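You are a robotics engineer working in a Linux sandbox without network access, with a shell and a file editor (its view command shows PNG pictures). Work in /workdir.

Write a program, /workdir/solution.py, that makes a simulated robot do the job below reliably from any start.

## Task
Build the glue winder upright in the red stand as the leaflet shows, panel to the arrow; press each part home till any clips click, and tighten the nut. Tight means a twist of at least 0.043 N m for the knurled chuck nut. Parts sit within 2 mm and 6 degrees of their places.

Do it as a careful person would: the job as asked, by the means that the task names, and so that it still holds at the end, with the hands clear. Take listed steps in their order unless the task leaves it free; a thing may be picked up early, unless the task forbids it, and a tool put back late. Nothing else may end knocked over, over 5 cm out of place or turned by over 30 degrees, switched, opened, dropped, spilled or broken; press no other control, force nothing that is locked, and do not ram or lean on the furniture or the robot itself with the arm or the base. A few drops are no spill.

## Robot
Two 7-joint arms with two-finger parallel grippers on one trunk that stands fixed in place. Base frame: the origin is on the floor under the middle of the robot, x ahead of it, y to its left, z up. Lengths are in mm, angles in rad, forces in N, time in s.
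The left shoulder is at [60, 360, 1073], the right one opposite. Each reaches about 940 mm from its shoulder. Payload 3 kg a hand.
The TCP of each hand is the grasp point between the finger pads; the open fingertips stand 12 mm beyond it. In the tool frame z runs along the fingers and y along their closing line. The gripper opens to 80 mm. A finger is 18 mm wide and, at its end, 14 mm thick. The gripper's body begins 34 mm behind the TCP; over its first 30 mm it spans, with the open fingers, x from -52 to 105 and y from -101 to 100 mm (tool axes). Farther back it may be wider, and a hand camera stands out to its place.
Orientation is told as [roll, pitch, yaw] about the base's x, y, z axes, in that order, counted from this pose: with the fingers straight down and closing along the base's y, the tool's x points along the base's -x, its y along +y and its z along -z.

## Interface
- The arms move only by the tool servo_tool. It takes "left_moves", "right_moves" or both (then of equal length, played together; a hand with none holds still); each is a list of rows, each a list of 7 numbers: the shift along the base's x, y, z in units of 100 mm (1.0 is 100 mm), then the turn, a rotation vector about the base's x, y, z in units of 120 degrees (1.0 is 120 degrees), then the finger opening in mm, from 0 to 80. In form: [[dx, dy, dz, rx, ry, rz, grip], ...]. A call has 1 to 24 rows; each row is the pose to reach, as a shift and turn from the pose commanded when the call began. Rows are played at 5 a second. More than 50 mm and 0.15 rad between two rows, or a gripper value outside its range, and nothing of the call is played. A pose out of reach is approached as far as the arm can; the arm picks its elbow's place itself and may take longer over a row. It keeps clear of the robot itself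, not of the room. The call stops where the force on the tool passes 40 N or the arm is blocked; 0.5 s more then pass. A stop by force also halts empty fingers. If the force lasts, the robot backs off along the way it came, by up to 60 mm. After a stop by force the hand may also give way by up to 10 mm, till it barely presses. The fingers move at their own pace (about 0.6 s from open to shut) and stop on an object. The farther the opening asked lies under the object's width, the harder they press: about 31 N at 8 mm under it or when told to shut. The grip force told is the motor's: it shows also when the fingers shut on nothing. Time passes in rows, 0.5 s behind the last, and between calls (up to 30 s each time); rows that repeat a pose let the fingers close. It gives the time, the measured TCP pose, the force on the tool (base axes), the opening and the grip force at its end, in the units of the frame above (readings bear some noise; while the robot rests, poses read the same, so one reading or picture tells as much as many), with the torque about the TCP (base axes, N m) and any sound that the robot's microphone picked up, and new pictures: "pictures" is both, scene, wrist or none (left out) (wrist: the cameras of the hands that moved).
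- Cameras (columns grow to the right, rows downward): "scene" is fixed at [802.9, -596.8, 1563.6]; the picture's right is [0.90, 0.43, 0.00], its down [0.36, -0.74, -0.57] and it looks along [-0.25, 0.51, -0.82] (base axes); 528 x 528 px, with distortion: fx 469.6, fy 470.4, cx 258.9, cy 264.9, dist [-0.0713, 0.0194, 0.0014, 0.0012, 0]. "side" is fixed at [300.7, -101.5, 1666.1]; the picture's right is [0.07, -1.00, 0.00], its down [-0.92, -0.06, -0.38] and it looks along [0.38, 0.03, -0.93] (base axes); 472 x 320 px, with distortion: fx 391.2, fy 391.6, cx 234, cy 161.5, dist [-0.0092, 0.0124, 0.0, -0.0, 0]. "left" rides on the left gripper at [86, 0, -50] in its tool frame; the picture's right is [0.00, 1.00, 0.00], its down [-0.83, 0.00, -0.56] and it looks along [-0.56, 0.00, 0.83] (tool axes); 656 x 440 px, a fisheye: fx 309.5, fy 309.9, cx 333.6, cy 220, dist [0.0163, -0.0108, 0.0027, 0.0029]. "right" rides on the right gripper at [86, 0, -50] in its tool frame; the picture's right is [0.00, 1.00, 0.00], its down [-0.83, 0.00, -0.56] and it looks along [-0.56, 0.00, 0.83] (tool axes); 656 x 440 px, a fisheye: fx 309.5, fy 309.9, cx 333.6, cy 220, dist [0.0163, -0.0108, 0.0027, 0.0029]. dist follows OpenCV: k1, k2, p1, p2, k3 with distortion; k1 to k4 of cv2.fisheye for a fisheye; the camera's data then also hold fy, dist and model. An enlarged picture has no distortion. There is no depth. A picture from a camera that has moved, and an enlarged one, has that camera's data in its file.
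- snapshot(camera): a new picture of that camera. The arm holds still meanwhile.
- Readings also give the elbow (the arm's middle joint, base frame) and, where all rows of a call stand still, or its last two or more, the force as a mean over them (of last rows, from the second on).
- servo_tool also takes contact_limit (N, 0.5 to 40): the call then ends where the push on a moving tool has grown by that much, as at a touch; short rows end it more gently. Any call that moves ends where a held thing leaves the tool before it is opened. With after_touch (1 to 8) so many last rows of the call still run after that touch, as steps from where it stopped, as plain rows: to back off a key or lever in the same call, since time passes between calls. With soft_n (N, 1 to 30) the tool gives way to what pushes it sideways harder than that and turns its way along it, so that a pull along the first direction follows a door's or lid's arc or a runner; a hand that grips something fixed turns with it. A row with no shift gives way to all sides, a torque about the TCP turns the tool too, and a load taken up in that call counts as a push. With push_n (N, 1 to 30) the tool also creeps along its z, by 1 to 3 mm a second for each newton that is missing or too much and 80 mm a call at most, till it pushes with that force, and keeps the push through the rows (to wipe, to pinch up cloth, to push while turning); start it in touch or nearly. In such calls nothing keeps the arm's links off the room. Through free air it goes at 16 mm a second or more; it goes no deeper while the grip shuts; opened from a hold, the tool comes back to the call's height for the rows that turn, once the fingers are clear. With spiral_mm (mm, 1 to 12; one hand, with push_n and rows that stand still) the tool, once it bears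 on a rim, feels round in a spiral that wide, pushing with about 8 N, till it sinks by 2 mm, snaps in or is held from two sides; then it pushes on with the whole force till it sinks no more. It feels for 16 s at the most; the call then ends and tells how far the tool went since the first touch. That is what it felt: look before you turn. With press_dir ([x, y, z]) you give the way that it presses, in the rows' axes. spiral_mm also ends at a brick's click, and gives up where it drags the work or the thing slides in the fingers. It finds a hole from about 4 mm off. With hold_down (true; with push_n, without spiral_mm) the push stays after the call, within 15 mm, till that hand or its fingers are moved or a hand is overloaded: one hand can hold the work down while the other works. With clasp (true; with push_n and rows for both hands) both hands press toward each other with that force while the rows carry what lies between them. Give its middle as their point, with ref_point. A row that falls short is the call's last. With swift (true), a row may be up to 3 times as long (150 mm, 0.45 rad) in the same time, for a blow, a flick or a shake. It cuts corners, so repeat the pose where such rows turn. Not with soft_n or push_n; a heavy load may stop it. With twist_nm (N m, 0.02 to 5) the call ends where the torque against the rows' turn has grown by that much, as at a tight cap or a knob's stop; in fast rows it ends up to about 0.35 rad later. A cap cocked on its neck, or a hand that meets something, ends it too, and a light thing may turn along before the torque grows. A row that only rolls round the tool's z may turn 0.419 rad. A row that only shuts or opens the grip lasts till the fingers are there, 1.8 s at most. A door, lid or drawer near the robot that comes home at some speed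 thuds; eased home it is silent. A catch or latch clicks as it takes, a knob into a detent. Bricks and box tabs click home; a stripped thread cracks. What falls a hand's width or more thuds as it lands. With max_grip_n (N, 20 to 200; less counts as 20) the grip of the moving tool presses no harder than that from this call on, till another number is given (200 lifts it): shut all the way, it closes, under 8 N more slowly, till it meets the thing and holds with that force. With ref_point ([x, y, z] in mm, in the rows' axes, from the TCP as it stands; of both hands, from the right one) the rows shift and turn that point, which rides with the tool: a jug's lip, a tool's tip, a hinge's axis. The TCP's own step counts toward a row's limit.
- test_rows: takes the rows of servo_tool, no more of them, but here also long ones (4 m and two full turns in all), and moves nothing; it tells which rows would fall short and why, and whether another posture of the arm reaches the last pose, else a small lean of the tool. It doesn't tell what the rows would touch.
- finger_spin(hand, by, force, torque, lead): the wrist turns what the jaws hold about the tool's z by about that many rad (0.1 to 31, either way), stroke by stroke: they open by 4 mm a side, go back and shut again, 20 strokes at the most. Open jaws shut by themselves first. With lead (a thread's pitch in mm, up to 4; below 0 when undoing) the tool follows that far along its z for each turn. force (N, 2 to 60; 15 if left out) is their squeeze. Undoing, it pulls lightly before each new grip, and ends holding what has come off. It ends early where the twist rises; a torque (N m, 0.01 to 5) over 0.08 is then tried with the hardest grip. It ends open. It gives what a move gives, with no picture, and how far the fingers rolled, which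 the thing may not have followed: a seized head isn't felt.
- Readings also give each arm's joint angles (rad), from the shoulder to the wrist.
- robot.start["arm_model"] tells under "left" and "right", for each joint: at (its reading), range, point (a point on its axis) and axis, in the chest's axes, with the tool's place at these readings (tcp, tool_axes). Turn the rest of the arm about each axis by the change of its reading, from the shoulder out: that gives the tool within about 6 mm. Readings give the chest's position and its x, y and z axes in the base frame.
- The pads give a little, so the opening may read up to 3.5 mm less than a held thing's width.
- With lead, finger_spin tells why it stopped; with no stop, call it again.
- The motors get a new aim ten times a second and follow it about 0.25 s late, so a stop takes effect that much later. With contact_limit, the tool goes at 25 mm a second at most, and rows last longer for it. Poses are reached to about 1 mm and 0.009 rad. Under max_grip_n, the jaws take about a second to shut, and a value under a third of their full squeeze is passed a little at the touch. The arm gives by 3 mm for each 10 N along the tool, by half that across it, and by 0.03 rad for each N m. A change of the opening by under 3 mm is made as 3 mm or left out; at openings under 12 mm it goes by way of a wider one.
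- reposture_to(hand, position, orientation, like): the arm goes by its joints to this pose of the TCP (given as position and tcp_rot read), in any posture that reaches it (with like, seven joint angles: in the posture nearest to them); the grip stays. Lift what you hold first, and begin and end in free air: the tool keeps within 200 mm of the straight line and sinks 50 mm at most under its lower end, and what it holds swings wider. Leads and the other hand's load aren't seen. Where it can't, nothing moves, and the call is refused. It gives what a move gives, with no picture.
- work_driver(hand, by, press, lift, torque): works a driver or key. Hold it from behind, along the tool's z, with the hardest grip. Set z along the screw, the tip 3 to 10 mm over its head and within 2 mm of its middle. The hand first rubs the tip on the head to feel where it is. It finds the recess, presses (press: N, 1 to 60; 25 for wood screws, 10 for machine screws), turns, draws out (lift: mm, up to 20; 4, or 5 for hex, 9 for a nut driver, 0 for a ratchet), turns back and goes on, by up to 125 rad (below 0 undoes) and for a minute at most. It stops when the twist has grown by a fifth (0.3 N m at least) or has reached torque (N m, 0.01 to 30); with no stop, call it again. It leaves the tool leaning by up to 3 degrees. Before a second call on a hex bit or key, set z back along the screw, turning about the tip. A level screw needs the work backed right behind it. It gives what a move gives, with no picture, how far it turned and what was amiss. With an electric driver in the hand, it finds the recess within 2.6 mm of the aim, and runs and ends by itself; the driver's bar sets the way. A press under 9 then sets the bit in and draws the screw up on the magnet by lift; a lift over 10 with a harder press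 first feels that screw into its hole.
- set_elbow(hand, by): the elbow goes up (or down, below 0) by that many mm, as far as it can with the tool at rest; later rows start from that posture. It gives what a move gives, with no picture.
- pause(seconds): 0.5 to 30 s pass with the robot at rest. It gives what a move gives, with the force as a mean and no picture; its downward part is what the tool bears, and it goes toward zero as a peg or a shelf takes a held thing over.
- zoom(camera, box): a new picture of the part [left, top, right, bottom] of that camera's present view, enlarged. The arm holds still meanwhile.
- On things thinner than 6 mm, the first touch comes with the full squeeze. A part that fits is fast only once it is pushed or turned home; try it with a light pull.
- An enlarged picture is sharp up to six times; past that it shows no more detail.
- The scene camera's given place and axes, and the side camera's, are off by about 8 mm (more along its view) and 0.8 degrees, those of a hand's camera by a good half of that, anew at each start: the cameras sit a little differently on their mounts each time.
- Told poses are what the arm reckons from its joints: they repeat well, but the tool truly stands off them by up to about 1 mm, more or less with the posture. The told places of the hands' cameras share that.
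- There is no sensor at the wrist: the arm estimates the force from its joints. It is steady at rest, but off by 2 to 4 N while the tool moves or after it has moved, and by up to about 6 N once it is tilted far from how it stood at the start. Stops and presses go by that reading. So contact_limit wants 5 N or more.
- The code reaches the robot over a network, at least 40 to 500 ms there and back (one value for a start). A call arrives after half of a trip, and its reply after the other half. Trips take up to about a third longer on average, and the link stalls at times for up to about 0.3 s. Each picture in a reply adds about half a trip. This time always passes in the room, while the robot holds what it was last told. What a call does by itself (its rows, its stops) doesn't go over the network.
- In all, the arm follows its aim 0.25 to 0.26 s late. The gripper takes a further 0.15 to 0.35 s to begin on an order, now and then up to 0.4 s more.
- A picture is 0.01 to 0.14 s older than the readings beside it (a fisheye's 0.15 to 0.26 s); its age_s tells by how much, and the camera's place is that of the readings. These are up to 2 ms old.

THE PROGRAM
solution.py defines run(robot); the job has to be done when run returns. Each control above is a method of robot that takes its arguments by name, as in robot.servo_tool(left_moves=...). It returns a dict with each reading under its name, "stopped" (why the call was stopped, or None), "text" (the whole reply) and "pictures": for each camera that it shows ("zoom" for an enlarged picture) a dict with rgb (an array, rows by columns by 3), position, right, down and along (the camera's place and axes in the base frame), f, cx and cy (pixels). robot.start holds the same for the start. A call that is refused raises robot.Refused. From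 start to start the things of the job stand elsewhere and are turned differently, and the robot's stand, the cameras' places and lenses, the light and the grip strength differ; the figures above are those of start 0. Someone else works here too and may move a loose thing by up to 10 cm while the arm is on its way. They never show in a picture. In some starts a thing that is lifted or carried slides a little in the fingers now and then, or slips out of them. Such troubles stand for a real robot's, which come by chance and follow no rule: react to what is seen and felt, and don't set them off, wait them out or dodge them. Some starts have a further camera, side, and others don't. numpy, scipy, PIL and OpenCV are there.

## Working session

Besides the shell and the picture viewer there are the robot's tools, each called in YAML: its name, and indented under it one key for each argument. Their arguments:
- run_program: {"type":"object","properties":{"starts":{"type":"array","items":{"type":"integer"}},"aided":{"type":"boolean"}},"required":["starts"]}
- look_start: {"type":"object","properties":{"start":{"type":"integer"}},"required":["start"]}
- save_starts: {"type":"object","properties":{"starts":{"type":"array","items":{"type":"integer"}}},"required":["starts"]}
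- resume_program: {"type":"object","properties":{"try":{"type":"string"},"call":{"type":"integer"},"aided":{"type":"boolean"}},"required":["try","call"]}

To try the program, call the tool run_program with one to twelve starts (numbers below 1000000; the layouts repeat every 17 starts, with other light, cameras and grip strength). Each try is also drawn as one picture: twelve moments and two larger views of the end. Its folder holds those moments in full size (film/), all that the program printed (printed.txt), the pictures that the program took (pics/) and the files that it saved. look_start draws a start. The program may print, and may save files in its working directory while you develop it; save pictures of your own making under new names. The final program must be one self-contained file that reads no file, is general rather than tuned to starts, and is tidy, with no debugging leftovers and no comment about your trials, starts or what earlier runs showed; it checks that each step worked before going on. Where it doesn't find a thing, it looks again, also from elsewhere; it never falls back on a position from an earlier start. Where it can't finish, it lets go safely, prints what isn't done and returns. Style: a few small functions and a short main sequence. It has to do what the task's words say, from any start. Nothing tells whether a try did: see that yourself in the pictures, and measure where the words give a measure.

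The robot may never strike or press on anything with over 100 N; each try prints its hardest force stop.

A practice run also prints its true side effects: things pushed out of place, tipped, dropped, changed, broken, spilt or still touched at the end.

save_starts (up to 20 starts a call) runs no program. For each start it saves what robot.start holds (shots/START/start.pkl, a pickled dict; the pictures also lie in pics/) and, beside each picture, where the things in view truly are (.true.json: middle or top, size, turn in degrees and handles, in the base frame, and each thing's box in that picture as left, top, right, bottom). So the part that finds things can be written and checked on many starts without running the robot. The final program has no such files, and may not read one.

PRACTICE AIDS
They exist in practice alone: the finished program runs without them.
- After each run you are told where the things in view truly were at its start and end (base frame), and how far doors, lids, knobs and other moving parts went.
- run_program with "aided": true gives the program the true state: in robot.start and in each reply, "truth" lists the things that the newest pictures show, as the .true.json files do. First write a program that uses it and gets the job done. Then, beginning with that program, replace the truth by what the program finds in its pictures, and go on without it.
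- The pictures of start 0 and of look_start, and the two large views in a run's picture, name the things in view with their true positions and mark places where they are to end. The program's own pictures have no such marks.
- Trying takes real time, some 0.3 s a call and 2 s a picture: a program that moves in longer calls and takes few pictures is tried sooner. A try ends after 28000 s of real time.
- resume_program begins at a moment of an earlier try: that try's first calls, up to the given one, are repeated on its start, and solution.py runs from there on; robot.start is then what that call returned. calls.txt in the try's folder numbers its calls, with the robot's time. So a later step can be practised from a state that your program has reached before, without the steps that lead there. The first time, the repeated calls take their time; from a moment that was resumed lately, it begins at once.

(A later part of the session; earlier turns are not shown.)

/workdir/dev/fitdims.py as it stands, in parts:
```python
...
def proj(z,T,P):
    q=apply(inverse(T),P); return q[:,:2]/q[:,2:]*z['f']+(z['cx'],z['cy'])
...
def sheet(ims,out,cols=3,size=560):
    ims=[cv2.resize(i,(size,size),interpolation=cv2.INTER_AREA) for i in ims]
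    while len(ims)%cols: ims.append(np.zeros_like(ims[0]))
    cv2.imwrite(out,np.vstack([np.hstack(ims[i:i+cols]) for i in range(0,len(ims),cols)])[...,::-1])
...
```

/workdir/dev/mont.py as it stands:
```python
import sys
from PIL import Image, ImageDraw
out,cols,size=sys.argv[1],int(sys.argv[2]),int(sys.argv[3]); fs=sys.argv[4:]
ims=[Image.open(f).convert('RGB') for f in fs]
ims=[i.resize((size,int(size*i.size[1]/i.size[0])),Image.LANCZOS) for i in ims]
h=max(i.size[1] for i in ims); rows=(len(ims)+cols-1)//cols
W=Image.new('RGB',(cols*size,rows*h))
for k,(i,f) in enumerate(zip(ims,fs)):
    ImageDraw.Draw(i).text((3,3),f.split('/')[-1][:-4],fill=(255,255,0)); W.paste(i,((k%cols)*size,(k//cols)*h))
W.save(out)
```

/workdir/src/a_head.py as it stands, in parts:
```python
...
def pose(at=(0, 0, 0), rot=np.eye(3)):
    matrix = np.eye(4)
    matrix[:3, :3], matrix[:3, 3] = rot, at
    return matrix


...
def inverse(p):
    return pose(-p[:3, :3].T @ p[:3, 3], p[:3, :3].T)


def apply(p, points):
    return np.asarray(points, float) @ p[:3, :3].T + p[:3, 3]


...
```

View /tmp/m.png

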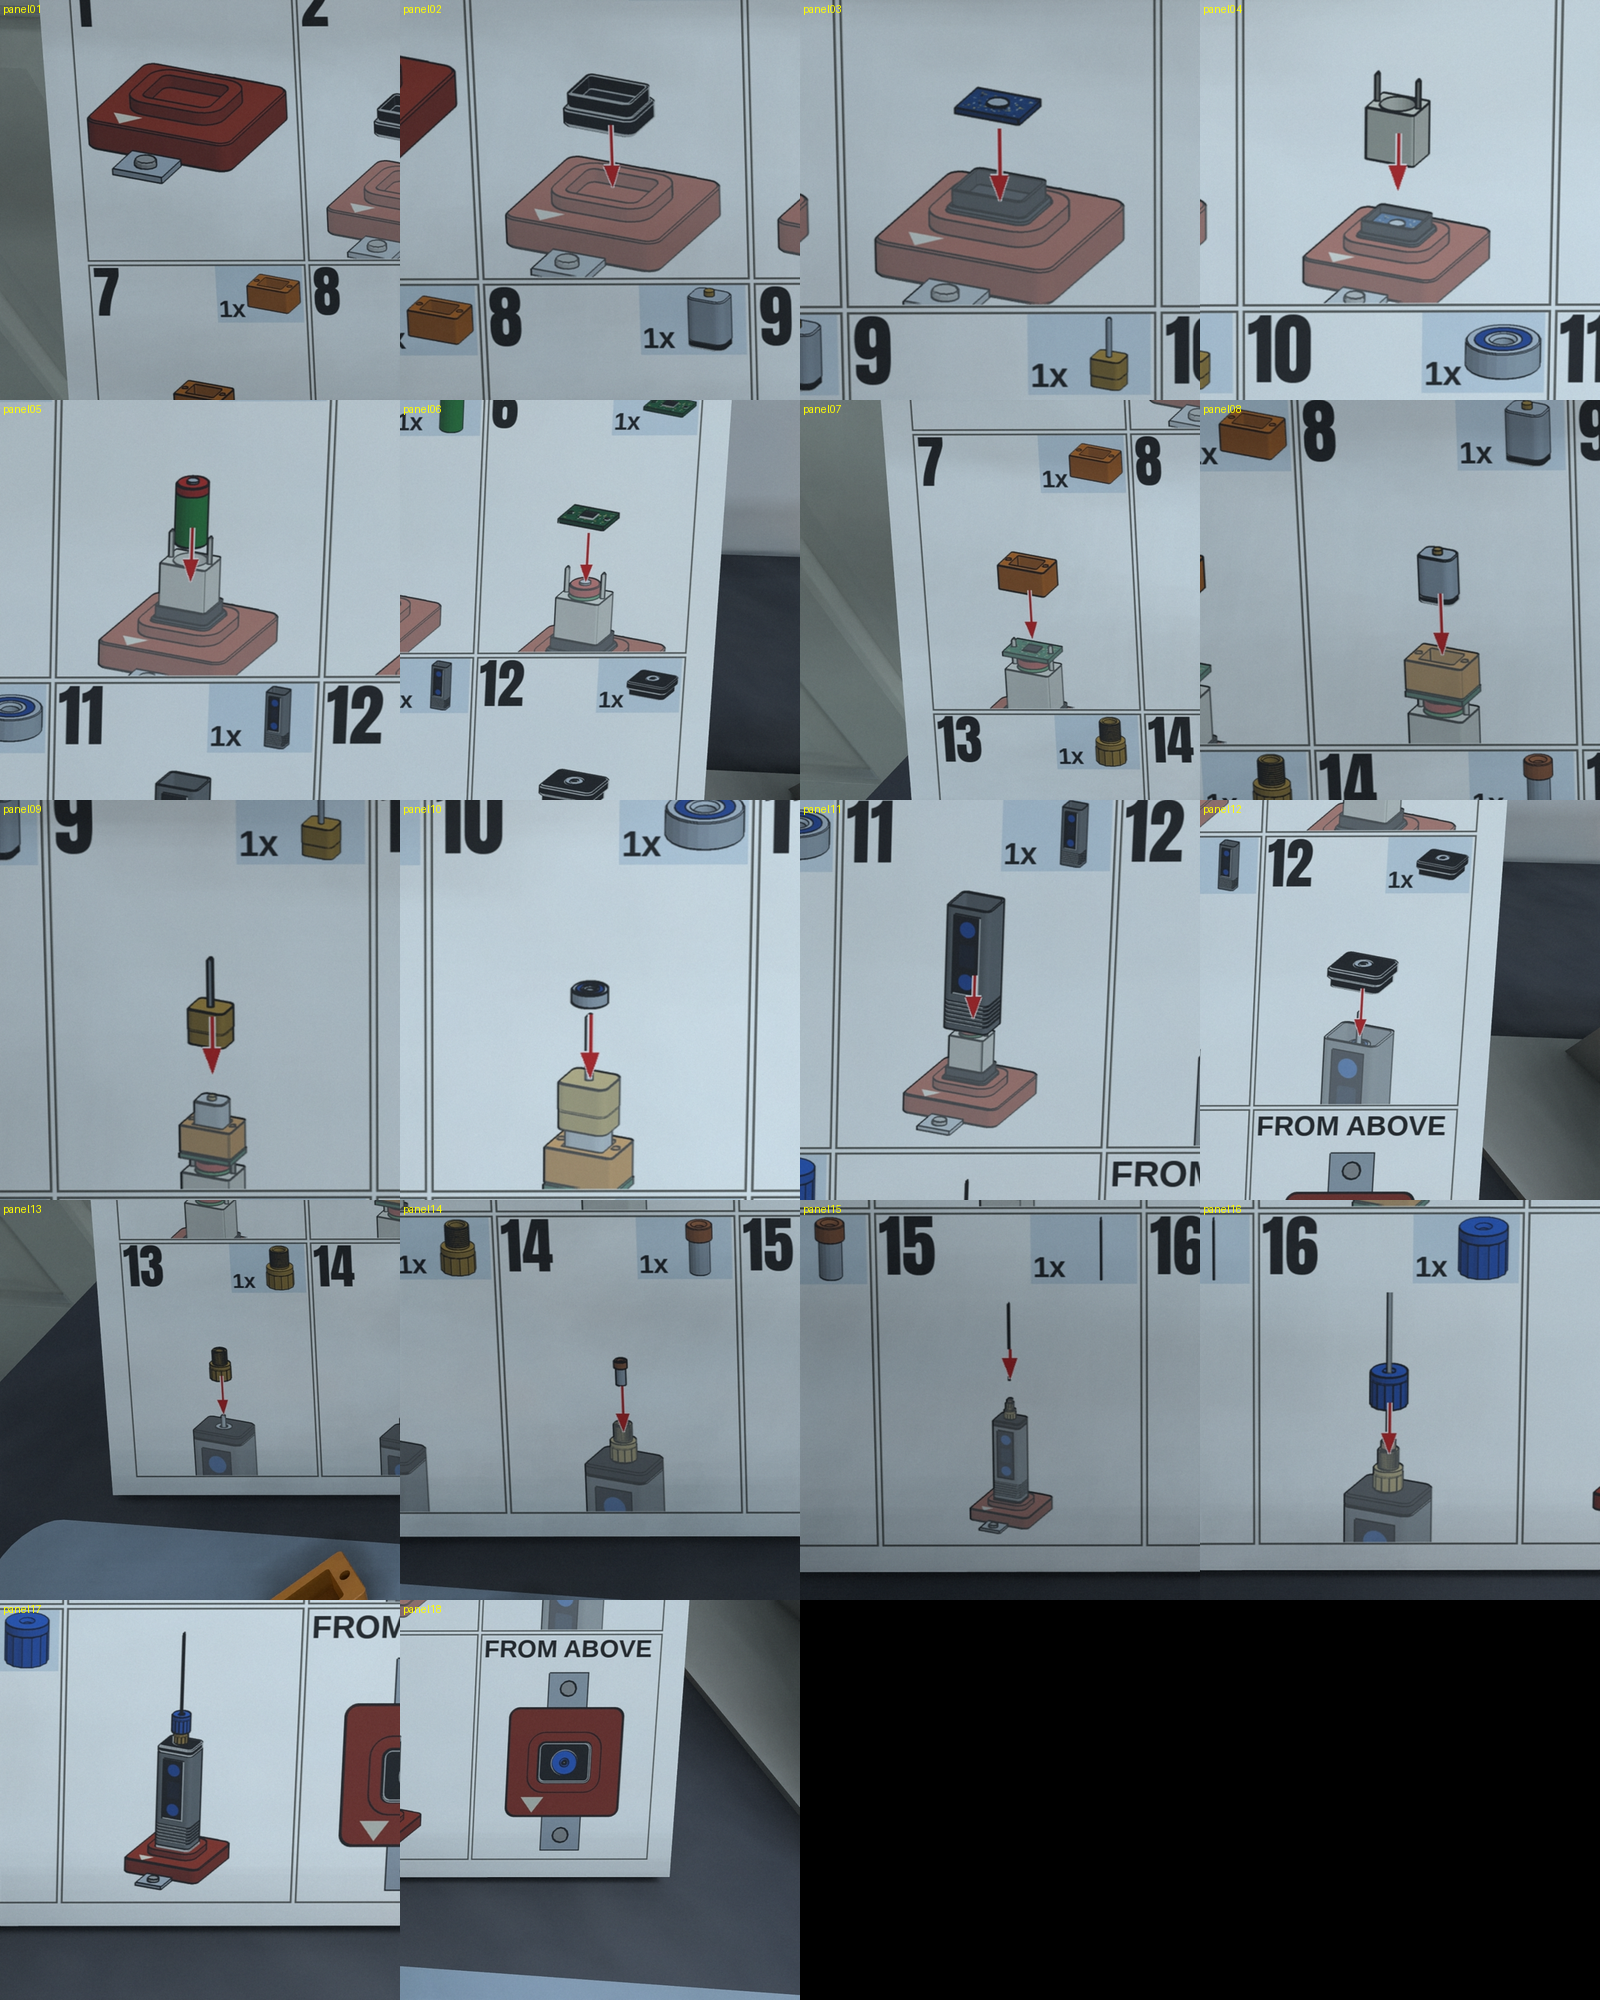

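```bash
cd /workdir && cat dev/tri7.py dev/tri5.py && python3 -c "
import pickle,numpy as np
np.set_printoptions(precision=3,suppress=True,linewidth=170)
s=pickle.load(open('shots/0/start.pkl','rb'))
print(s.keys())
for k,v in s['arm_model']['left'].items(): print(k,np.array(v))
print(s['text'][:1500])
print({k:(v if k!='rgb' else v.shape) for k,v in s['pictures']['left'].items()})
"; head -30 runs/008_start0/calls.txt | cut -c1-250
```

```text
exec(open('/workdir/dev/fitdims.py').read()); exec(open('/workdir/dev/specs.py').read())
CAM=pose([86,0,-50],Rotation.from_matrix(np.array([[0,1,0],[-0.8275,0,-0.5615],[-0.5615,0,0.8275]]).T).as_matrix())
F=pickle.load(open('dev/F.pkl','rb'))
delta={'left':nudge(np.r_[1.924,0.232,-4.595,np.radians([-0.503,-0.135,0.144])]),'right':nudge(np.r_[1.478,1.162,4.594,np.radians([-0.162,0.462,-0.062])])}
def slab(z,wide,near,far): return outline(z,wide,far-near,0)+(0,(near+far)/2,0)
def finger(p):
    return [solid('black',slab(p['z0'],0,5,5),slab(p['z0'],p['w'],p['y0'],p['y1']),slab(p['z1'],p['w'],p['y0'],p['y1']),slab(p['z2'],p['wt'],p['y0'],p['y1']),slab(p['z2'],0,5,5)),
            solid('grey',slab(p['z5'],p['w5'],p['a5'],p['b5']),slab(p['z4'],p['w4'],p['a4'],p['b4']),slab(p['z0'],p['w'],p['a3'],p['b3'])),
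            solid('grey',slab(p['z0'],p['w'],p['y1'],p['y2']),slab(p['z1'],p['w'],p['y1'],p['y2']),slab(p['z2'],p['wt'],p['y1'],p['y2']),slab(p['z2'],0,12,12)),
            solid('grey',slab(p['z5'],p['w5'],p['c5'],p['a5']),slab(p['z6'],p['w4'],p['c5'],p['a4']),slab(p['z4'],p['w6'],p['c6'],p['a4']),slab(p['z4'],0,15,15))]
fd=dict(z0=-4.7,z1=9.5,z2=12.2,w=17.5,wt=14,y0=0,y1=9.3,y2=14.1,a3=8,b3=15.5,z4=-21,w4=20.5,a4=17.5,b4=26.3,z5=-38,w5=21,a5=17.5,b5=26.3,c5=10.5,z6=-23.5,w6=16,c6=12.5)
views=[]
for s,w,z in F:
    im=feat(z['rgb'])
    for k in (0,180):
        Pf=turn(Z,k)@shift(y=w/2); u=proj(z,CAM@delta[s],apply(Pf,[[0,5,3]]))[0]
        if 0<u[0]<656: views.append(dict(n='f',cam=s,z=z,T=inverse(Pf)@CAM,im=im,s=np.zeros(6),w=w,k=k))
P={'f':np.eye(4)}; dims={'f':fd}
bundle(views,P,dims,{'f':finger},delta,[.5,.4,.3,.3,.2,.2,.15,.15,.1,.1,.1],vprior=.5,fixpose=['f','left','right'],verbose=False,rprior=1e-5)
showdims(dims)
for v in views: print(v['cam'],v['w'],v['k'],'%.2f'%v['score'],CAM[:3,:3]@v['s'][:3])
sh=Shape(*finger(dims['f']),spacing=.7); ims=[]
for v in [views[i] for i in (0,1,2,4,5,6)]: ims.append(draw(v['z'],v['Tn'],sh,np.eye(4))[::-1,::-1])
sheet(ims,'pics/m.png',3,600)
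exec(open('/workdir/dev/fitdims.py').read()); exec(open('/workdir/dev/specs.py').read())
views,P,dims,delta=pickle.load(open('dev/fit2.pkl','rb'))
V,fing=pickle.load(open('/workdir/runs/008_start0/views.pkl','rb'))
CAM=pose([86,0,-50],Rotation.from_matrix(np.array([[0,1,0],[-0.8275,0,-0.5615],[-0.5615,0,0.8275]]).T).as_matrix())
F=[(s,w,z) for s,w,z,p,R in fing]
for n,z,st in pickle.load(open('/workdir/runs/007_start0/views.pkl','rb')):
    if n.startswith('own') and 'full' not in n: s=n.split('_')[1]; F.append((s,st[s][2],z))
print([(s,w) for s,w,z in F])
def slab(z,wide,near,far): return outline(z,wide,far-near,0)+(0,(near+far)/2,0)
def finger(p):
    return [solid('black',slab(p['z0'],0,5,5),slab(p['z0'],p['w'],p['y0'],p['y1']),slab(p['z1'],p['w'],p['y0'],p['y1']),slab(p['z2'],p['wt'],p['y0'],p['y1']),slab(p['z2'],0,5,5)),
            solid('grey',slab(p['z5'],p['w5'],p['a5'],p['b5']),slab(p['z4'],p['w4'],p['a4'],p['b4']),slab(p['z3'],p['w3'],p['a3'],p['b3'])),
            solid('grey',slab(p['z3'],p['w'],p['y1'],p['y2']),slab(p['z1'],p['w'],p['y1'],p['y2']),slab(p['z2'],p['wt'],p['y1'],p['y2']),slab(p['z2'],0,12,12)),
            solid('grey',slab(p['z5'],p['w5'],p['c5'],p['a5']),slab(p['z6'],p['w4'],p['c5'],p['a4']),slab(p['z4'],p['w6'],p['c6'],p['a4']),slab(p['z4'],0,15,15))]
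fd=dict(z0=-5.6,z1=9.5,z2=12.2,w=17.5,wt=14,y0=0,y1=9.5,y2=14.3,z3=-5.6,w3=17.5,a3=9,b3=16,z4=-23,w4=20.5,a4=18.5,b4=26.3,z5=-38,w5=21,a5=18.5,b5=26.3,c5=12,z6=-25,w6=16,c6=13)
sh=Shape(*finger(fd),spacing=.7); ims=[]
for s,w,z in F[:3]+[f for f in F if f[0]=='right'][:3]:
    im=None
    for k in (0,180): im=draw(z,CAM@delta[s],sh,turn(Z,k)@shift(y=w/2),img=im)
    ims.append(im[::-1,::-1])
sheet(ims,'pics/m.png',3,600)
pickle.dump(F,open('dev/F.pkl','wb'))
dict_keys(['stopped', 'text', 't', 'left_position', 'left_tcp_rot', 'left_contact_force', 'left_ft_torque', 'left_gripper_width', 'left_finger_force', 'left_joint angles', 'left_elbow', 'right_position', 'right_tcp_rot', 'right_contact_force', 'right_ft_torque', 'right_gripper_width', 'right_finger_force', 'right_joint angles', 'right_elbow', 'chest position', 'chest axes', 'pictures', 'arm_model'])
at [ 0.292 -0.022  0.078  2.347  0.002  0.817  0.37 ]
range [[-2.862  2.862]
 [-1.728  1.728]
 [-2.862  2.862]
 [ 0.105  3.037]
 [-2.862  2.862]
 [-0.576  3.124]
 [-3.648  2.077]]
point [[ 60.  360.    0. ]
 [ 60.  360.    0. ]
 [ 53.3 362.  315.9]
 [130.2 332.2 317.7]
 [444.  210.9 115.1]
 [444.  210.9 115.1]
 [526.1 179.2   8.1]]
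axis [[ 0.     0.    -1.   ]
 [ 0.288  0.958  0.   ]
 [ 0.021 -0.006 -1.   ]
 [ 0.362  0.932  0.002]
 [-0.68   0.263  0.684]
 [ 0.36   0.933  0.   ]
 [-0.    -0.     1.   ]]
slides [False False False False False False False]
tcp [526.1 179.2 -91.9]
tool_axes [[-1.    -0.001 -0.   ]
 [-0.001  1.     0.   ]
 [ 0.     0.    -1.   ]]
t: 0.0
left_position: [526.1, 179.5, 981.1]
left_tcp_rot: [0.0, 0.0, 0.002]
left_contact_force: [0.0, 0.0, 0.0]
left_ft_torque: [0.0, 0.0, 0.0]
left_gripper_width: 80.2
left_finger_force: 0.1
left_joint angles: [0.291, -0.023, 0.079, 2.347, 0.002, 0.817, 0.37]
left_elbow: [130.1, 332.1, 1391.0]
right_position: [466.0, -272.2, 999.5]
right_tcp_rot: [0.0, 0.0, 0.002]
right_contact_force: [0.0, 0.0, 0.0]
right_ft_torque: [0.0, 0.0, 0.0]
right_gripper_width: 80.2
right_finger_force: 0.0
right_joint angles: [0.098, -0.302, 0.115, 2.595, 0.045, 0.846, 0.176]
right_elbow: [43.0, -352.0, 1399.0]
chest position: [-0.0, -0.1, 1072.9]
chest axes: [[1.0, 0.0004, 0.0], [-0.0004, 1.0, 0.0], [0.0, 0.0, 1.0]]
{'position': array([ 440.2,  178.8, 1032.2]), 'right': array([-0.003,  1.   ,  0.001]), 'down': array([0.827, 0.002, 0.562]), 'along': array([ 0.562,  0.002, -0.827]), 'f': 309.5, 'cx': 333.6, 'cy': 220.0, 'fy': 309.9, 'dist': array([ 0.016, -0.011,  0.003,  0.003]), 'model': 'fisheye', 'age_s': 0.182, 'rgb': (440, 656, 3)}
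1 2.0 s servo_tool
2 3.6 s servo_tool
3 7.3 s servo_tool
4 7.4 s zoom
5 9.9 s servo_tool
6 10.0 s zoom
7 11.6 s servo_tool
8 11.7 s zoom
9 11.8 s zoom
10 14.2 s servo_tool
11 14.4 s zoom
12 16.3 s servo_tool
13 16.4 s zoom
14 18.8 s servo_tool
15 18.9 s zoom
16 20.7 s servo_tool
17 20.8 s zoom
18 25.9 s servo_tool
19 25.9 s zoom
20 27.5 s servo_tool
21 30.6 s servo_tool
22 32.0 s servo_tool
23 32.1 s zoom
24 33.1 s servo_tool
25 35.5 s servo_tool
26 37.0 s servo_tool
27 37.1 s zoom
28 38.3 s servo_tool
29 40.2 s servo_tool
30 41.6 s servo_tool
```

```bash
cd /workdir && python3 - <<'E'
import pickle,numpy as np
exec(open('src/a_head.py').read())
np.set_printoptions(precision=3,suppress=True,linewidth=170)
for i in range(17):
    s=pickle.load(open(f'shots/{i}/start.pkl','rb'))
    out=[]
    for side in('left','right'):
        T=pose(s[side+'_position'],Rotation.from_euler('xyz',s[side+'_tcp_rot']).as_matrix()@np.diag([-1.,1,-1]))
        c=s['pictures'][side]; C=pose(c['position'],np.c_[c['right'],c['down'],c['along']]); M=inverse(T)@C
        out+= [M[:3,3],M[:3,2],c['f'],c['rgb'].shape[:2]]
    print(i,*out,s['left_position'],s['right_position'],s['chest position'])
L=pickle.load(open('dev/layouts.pkl','rb'))
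for k,(p,y,t) in L.items(): print(k,np.round(p,1),round(y,1),[ (n,t[n]['centre'],t[n]['yaw']) for n in t if 'leaflet' in n])
print(L[0][2].keys())
E
```

```text
0 [ 85.901  -0.528 -51.1  ] [-0.562  0.001  0.827] 309.5 (440, 656) [ 85.499   0.471 -50.1  ] [-0.562  0.001  0.828] 309.5 (440, 656) [526.1, 179.5, 981.1] [466.0, -272.2, 999.5] [-0.0, -0.1, 1072.9]
1 [ 86.801  -0.226 -51.   ] [-0.563 -0.001  0.827] 309.5 (440, 656) [ 86.   -0.4 -50.1] [-0.563 -0.     0.827] 309.5 (440, 656) [593.1, 164.4, 1081.6] [556.5, -269.5, 1029.5] [-0.0, -0.1, 1073.1]
2 [ 85.551   0.003 -51.315] [-0.562 -0.001  0.827] 309.5 (440, 656) [ 86.1   0.4 -50. ] [-0.562 -0.     0.827] 309.5 (440, 656) [405.7, 58.2, 1084.9] [538.0, -314.7, 1062.7] [-0.1, 0.1, 1072.8]
3 [ 86.2    -0.128 -51.1  ] [-0.562 -0.001  0.827] 309.5 (440, 656) [ 85.5    -0.029 -50.1  ] [-0.562 -0.001  0.827] 309.5 (440, 656) [582.6, 317.6, 1002.7] [616.3, -271.2, 1077.9] [-0.1, -0.0, 1073.0]
4 [ 86.      0.272 -50.8  ] [-0.563  0.001  0.827] 309.5 (440, 656) [ 86.201   0.428 -49.999] [-0.563  0.001  0.827] 309.5 (440, 656) [649.4, 252.1, 1018.2] [549.5, -224.8, 1011.6] [-0.1, -0.1, 1073.0]
5 [ 86.7  -0.2 -51.1] [-0.563 -0.     0.827] 309.5 (440, 656) [ 86.001  -0.328 -50.2  ] [-0.563  0.     0.827] 309.5 (440, 656) [527.9, 264.6, 984.3] [539.3, -86.4, 997.5] [0.0, -0.1, 1073.0]
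6 [ 86.3   0.4 -51.3] [-0.561  0.002  0.828] 309.5 (440, 656) [ 87.     -0.099 -50.4  ] [-0.562  0.001  0.828] 309.5 (440, 656) [556.8, 247.9, 998.8] [488.9, -208.5, 1022.9] [-0.2, 0.0, 1073.1]
7 [ 86.601   0.327 -51.1  ] [-0.563  0.001  0.826] 309.5 (440, 656) [ 86.5    -0.127 -50.2  ] [-0.563 -0.     0.826] 309.5 (440, 656) [481.6, 193.3, 1030.2] [591.0, -287.9, 1006.6] [-0.0, 0.1, 1073.0]
8 [ 86.6  -0.2 -51.1] [-0.563 -0.001  0.827] 309.5 (440, 656) [ 86.503  -0.64  -50.101] [-0.563 -0.002  0.826] 309.5 (440, 656) [518.0, 193.2, 1077.9] [578.2, -279.5, 1054.7] [-0.1, -0.0, 1073.0]
9 [ 86.498  -0.5   -51.073] [-0.561  0.001  0.828] 309.5 (440, 656) [ 85.9   -0.25 -50.3 ] [-0.562  0.001  0.827] 309.5 (440, 656) [527.4, 206.3, 1030.3] [604.7, -230.5, 1014.9] [0.0, 0.1, 1072.9]
10 [ 85.9   0.  -51.1] [-0.563 -0.001  0.826] 309.5 (440, 656) [ 85.9   0.6 -49.8] [-0.563 -0.001  0.826] 309.5 (440, 656) [482.6, 48.8, 1009.5] [540.5, -418.9, 1031.5] [0.0, 0.2, 1073.0]
11 [ 86.401   0.227 -51.   ] [-0.562  0.001  0.827] 309.5 (440, 656) [ 86.6  -0.3 -50.2] [-0.563  0.     0.827] 309.5 (440, 656) [494.6, 192.1, 1028.5] [644.6, -153.3, 1055.8] [-0.0, -0.1, 1072.9]
12 [ 85.9   0.2 -50.9] [-0.562  0.     0.827] 309.5 (440, 656) [ 86.9   0.4 -50. ] [-0.562  0.001  0.827] 309.5 (440, 656) [517.4, 229.7, 1080.4] [629.8, -226.2, 1009.3] [0.1, 0.1, 1073.1]
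13 [ 86.4   0.4 -51.1] [-0.561  0.003  0.828] 309.5 (440, 656) [ 86.801  -0.226 -50.3  ] [-0.562  0.001  0.827] 309.5 (440, 656) [597.0, 299.1, 1079.5] [600.9, -193.8, 1078.9] [0.0, -0.2, 1073.1]
14 [ 85.9   0.1 -51.1] [-0.563  0.     0.826] 309.5 (440, 656) [ 86.6   0.2 -50.2] [-0.563 -0.     0.827] 309.5 (440, 656) [563.9, 2.1, 1012.6] [366.2, -415.8, 1013.2] [-0.0, 0.2, 1073.2]
15 [ 86.8     0.072 -50.8  ] [-0.563  0.001  0.826] 309.5 (440, 656) [ 86.102  -0.728 -50.3  ] [-0.563  0.     0.826] 309.5 (440, 656) [483.8, 36.6, 1015.4] [464.0, -326.2, 1008.9] [-0.1, -0.0, 1073.0]
16 [ 85.898   0.198 -50.972] [-0.561  0.     0.828] 309.5 (440, 656) [ 86.8     0.173 -50.2  ] [-0.562  0.001  0.827] 309.5 (440, 656) [504.4, -101.4, 999.1] [416.4, -480.7, 1032.8] [0.0, -0.0, 1072.9]
0 [683.  -60.4 752. ] -44.0 [('leaflet', [843.0, 135.0, 873.0], -41.0)]
1 [589.8 -72.8 752. ] -45.5 [('leaflet', [787.0, 146.0, 873.0], -48.0)]
2 [591.  -51.4 752. ] -45.5 []
3 [600.   20.8 752. ] -45.0 [('leaflet', [790.0, 236.0, 873.0], -49.0)]
4 [640.9   7.8 752. ] -45.5 [('leaflet', [867.0, 215.0, 873.0], -44.0)]
5 [643.8 122.1 752. ] -45.0 []
6 [662.4  79.2 752. ] -46.0 []
7 [694.5 -44.2 752. ] -42.5 []
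8 [607.7 -62.4 752. ] -43.5 []
9 [626.8  31.7 752. ] -43.5 []
10 [ 629.9 -119.3  752. ] -43.5 []
11 [618.6  60.3 752. ] -46.0 []
12 [675.    3.3 752. ] -88.0 []
13 [645.2  19.5 752. ] -43.5 [('leaflet', [861.0, 223.0, 873.0], -51.0)]
14 [ 537.6 -337.2  752. ] -90.0 []
15 [622.3 -90.2 752. ] -45.5 []
16 [ 575.6 -364.1  752. ] -89.5 []
dict_keys(['tail', 'blue', 'cell', 'green', 'motor', 'gearbox', 'bearing', 'rod', 'sleeve', 'mount', 'housing', 'nose', 'chuck', 'nut', 'grey parts board', 'leaflet'])
```

```bash
cd /workdir && python3 dev/mont.py /tmp/m.png 3 600 shots/{1,5,7,12,14,16}/pics/000_scene.png
```

```text
(no output)
```

View /tmp/m.png

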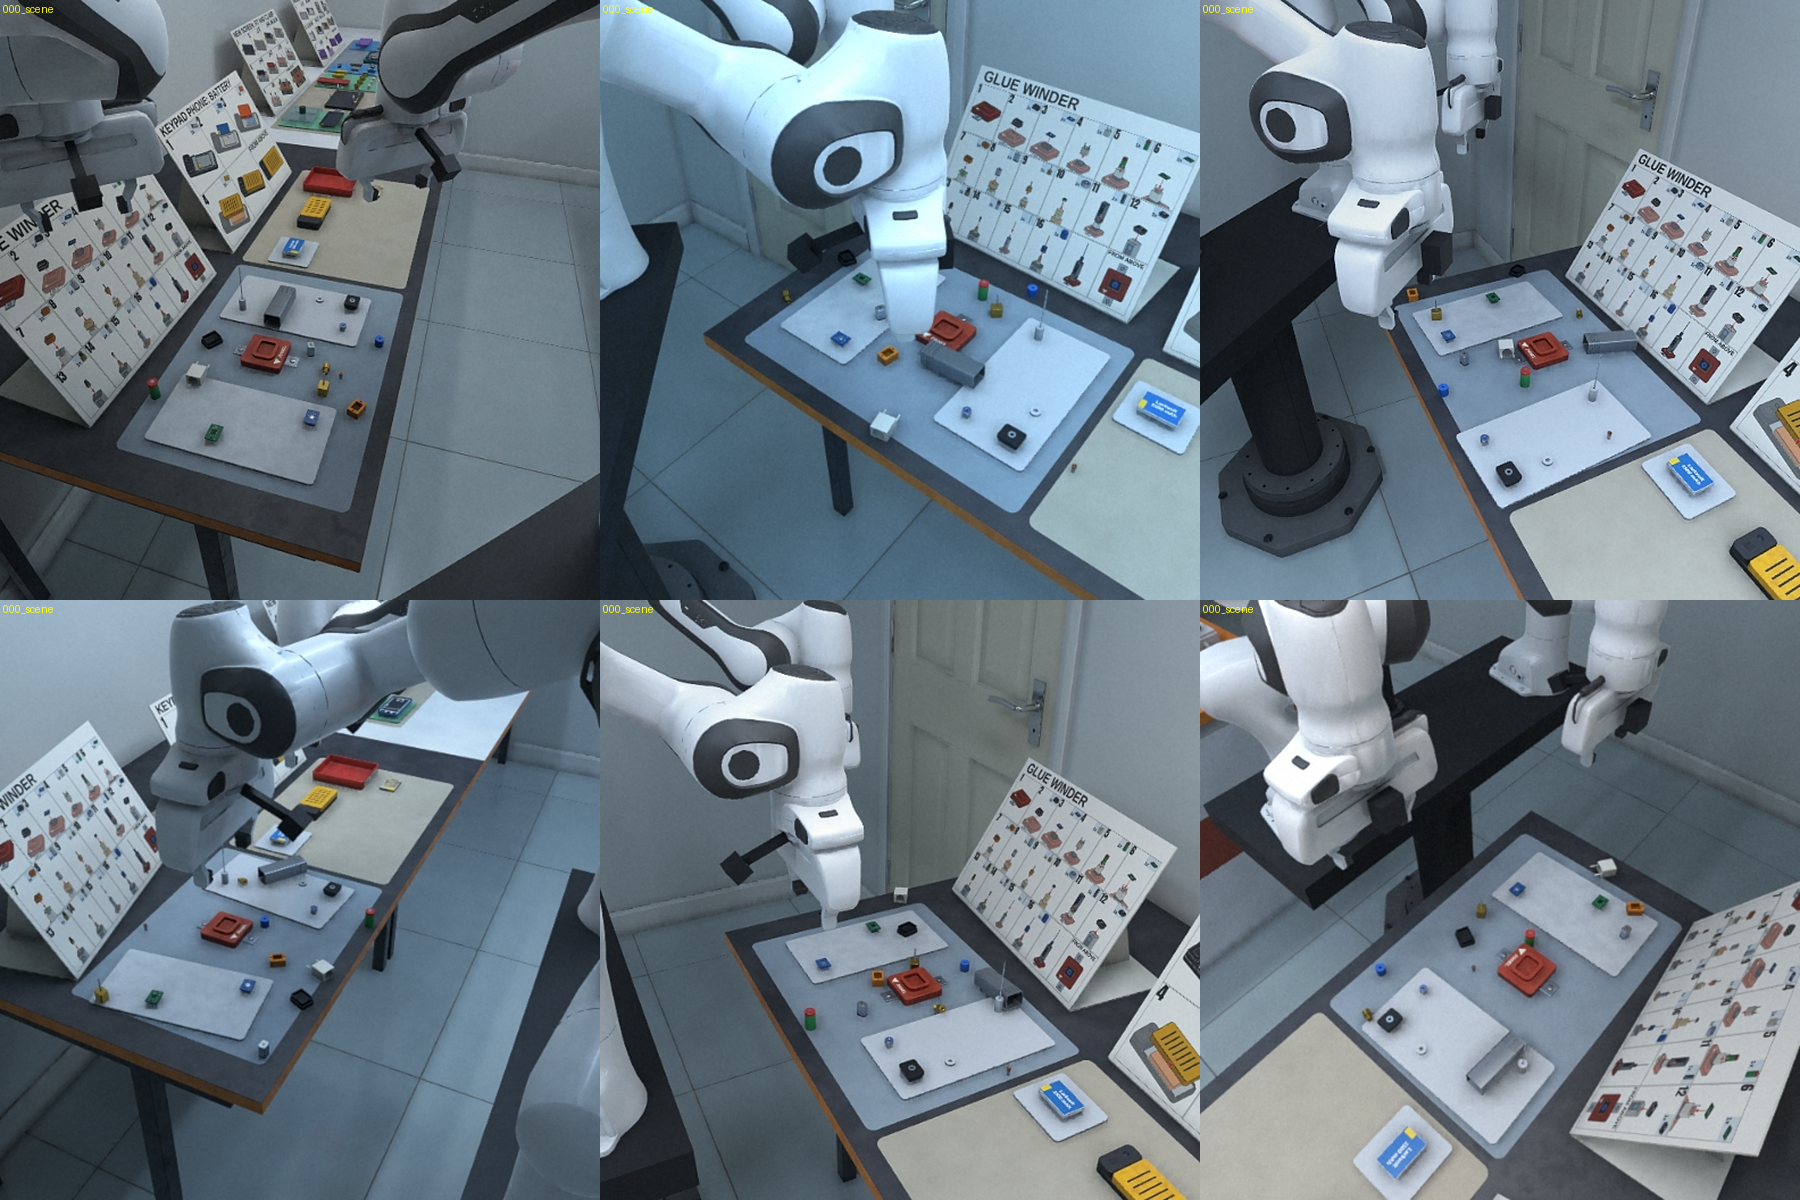

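```bash
cd /workdir && cat > dev/rect.py <<'E'
exec(open('/workdir/dev/fitdims.py').read()); exec(open('/workdir/dev/specs.py').read())
views,P,dims,delta=pickle.load(open('dev/fit2.pkl','rb'))
def rect(v,Pn,fn,W,H,ppm=6):
    a,b=np.meshgrid(np.arange(W*ppm)/ppm-W/2,H/2-np.arange(H*ppm)/ppm); pts=fn(a.ravel(),b.ravel())
    u=proj(v['z'],v['Tn'],apply(Pn,pts)).astype(np.float32).reshape(*a.shape,2)
    im=cv2.remap(v['z']['rgb'],u[...,0],u[...,1],cv2.INTER_CUBIC)
    for k in range(0,W*ppm,10*ppm): im[:6,k]=255; im[-6:,k]=255; im[k,:6]=255
    return im
ims=[]
st=[v for v in views if v['n']=='stand']; st.sort(key=lambda v:v['Tn'][2,2])
ims.append(rect(st[0],P['stand'],lambda a,b:np.c_[a,b,0*a+13.2],120,120,5))
hs=[v for v in views if v['n']=='housing']; print(len(hs)); print(P['housing'],P['stand'])
sg=np.sign(P['housing'][2,1])
for v in hs[:5]: ims.append(rect(v,P['housing'],lambda a,b:np.c_[a,0*a+sg*12.88,b+45],100,100,6))
sheet(ims,'pics/m.png',3,600)
for v in views:
    v.pop('im',None); v.pop('hide',None)
pickle.dump((views,P,dims,delta),open('dev/fit3.pkl','wb'))
E
python3 dev/rect.py && rm dev/fit2.pkl
```

```text
4
[[ -0.927  -0.036  -0.373 780.209]
 [ -0.374   0.038   0.926 -58.689]
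 [ -0.019   0.999  -0.049 758.628]
 [  0.      0.      0.      1.   ]] [[  0.709   0.705   0.001 665.122]
 [ -0.705   0.709  -0.    -62.7  ]
 [ -0.001  -0.      1.    740.9  ]
 [  0.      0.      0.      1.   ]]
```

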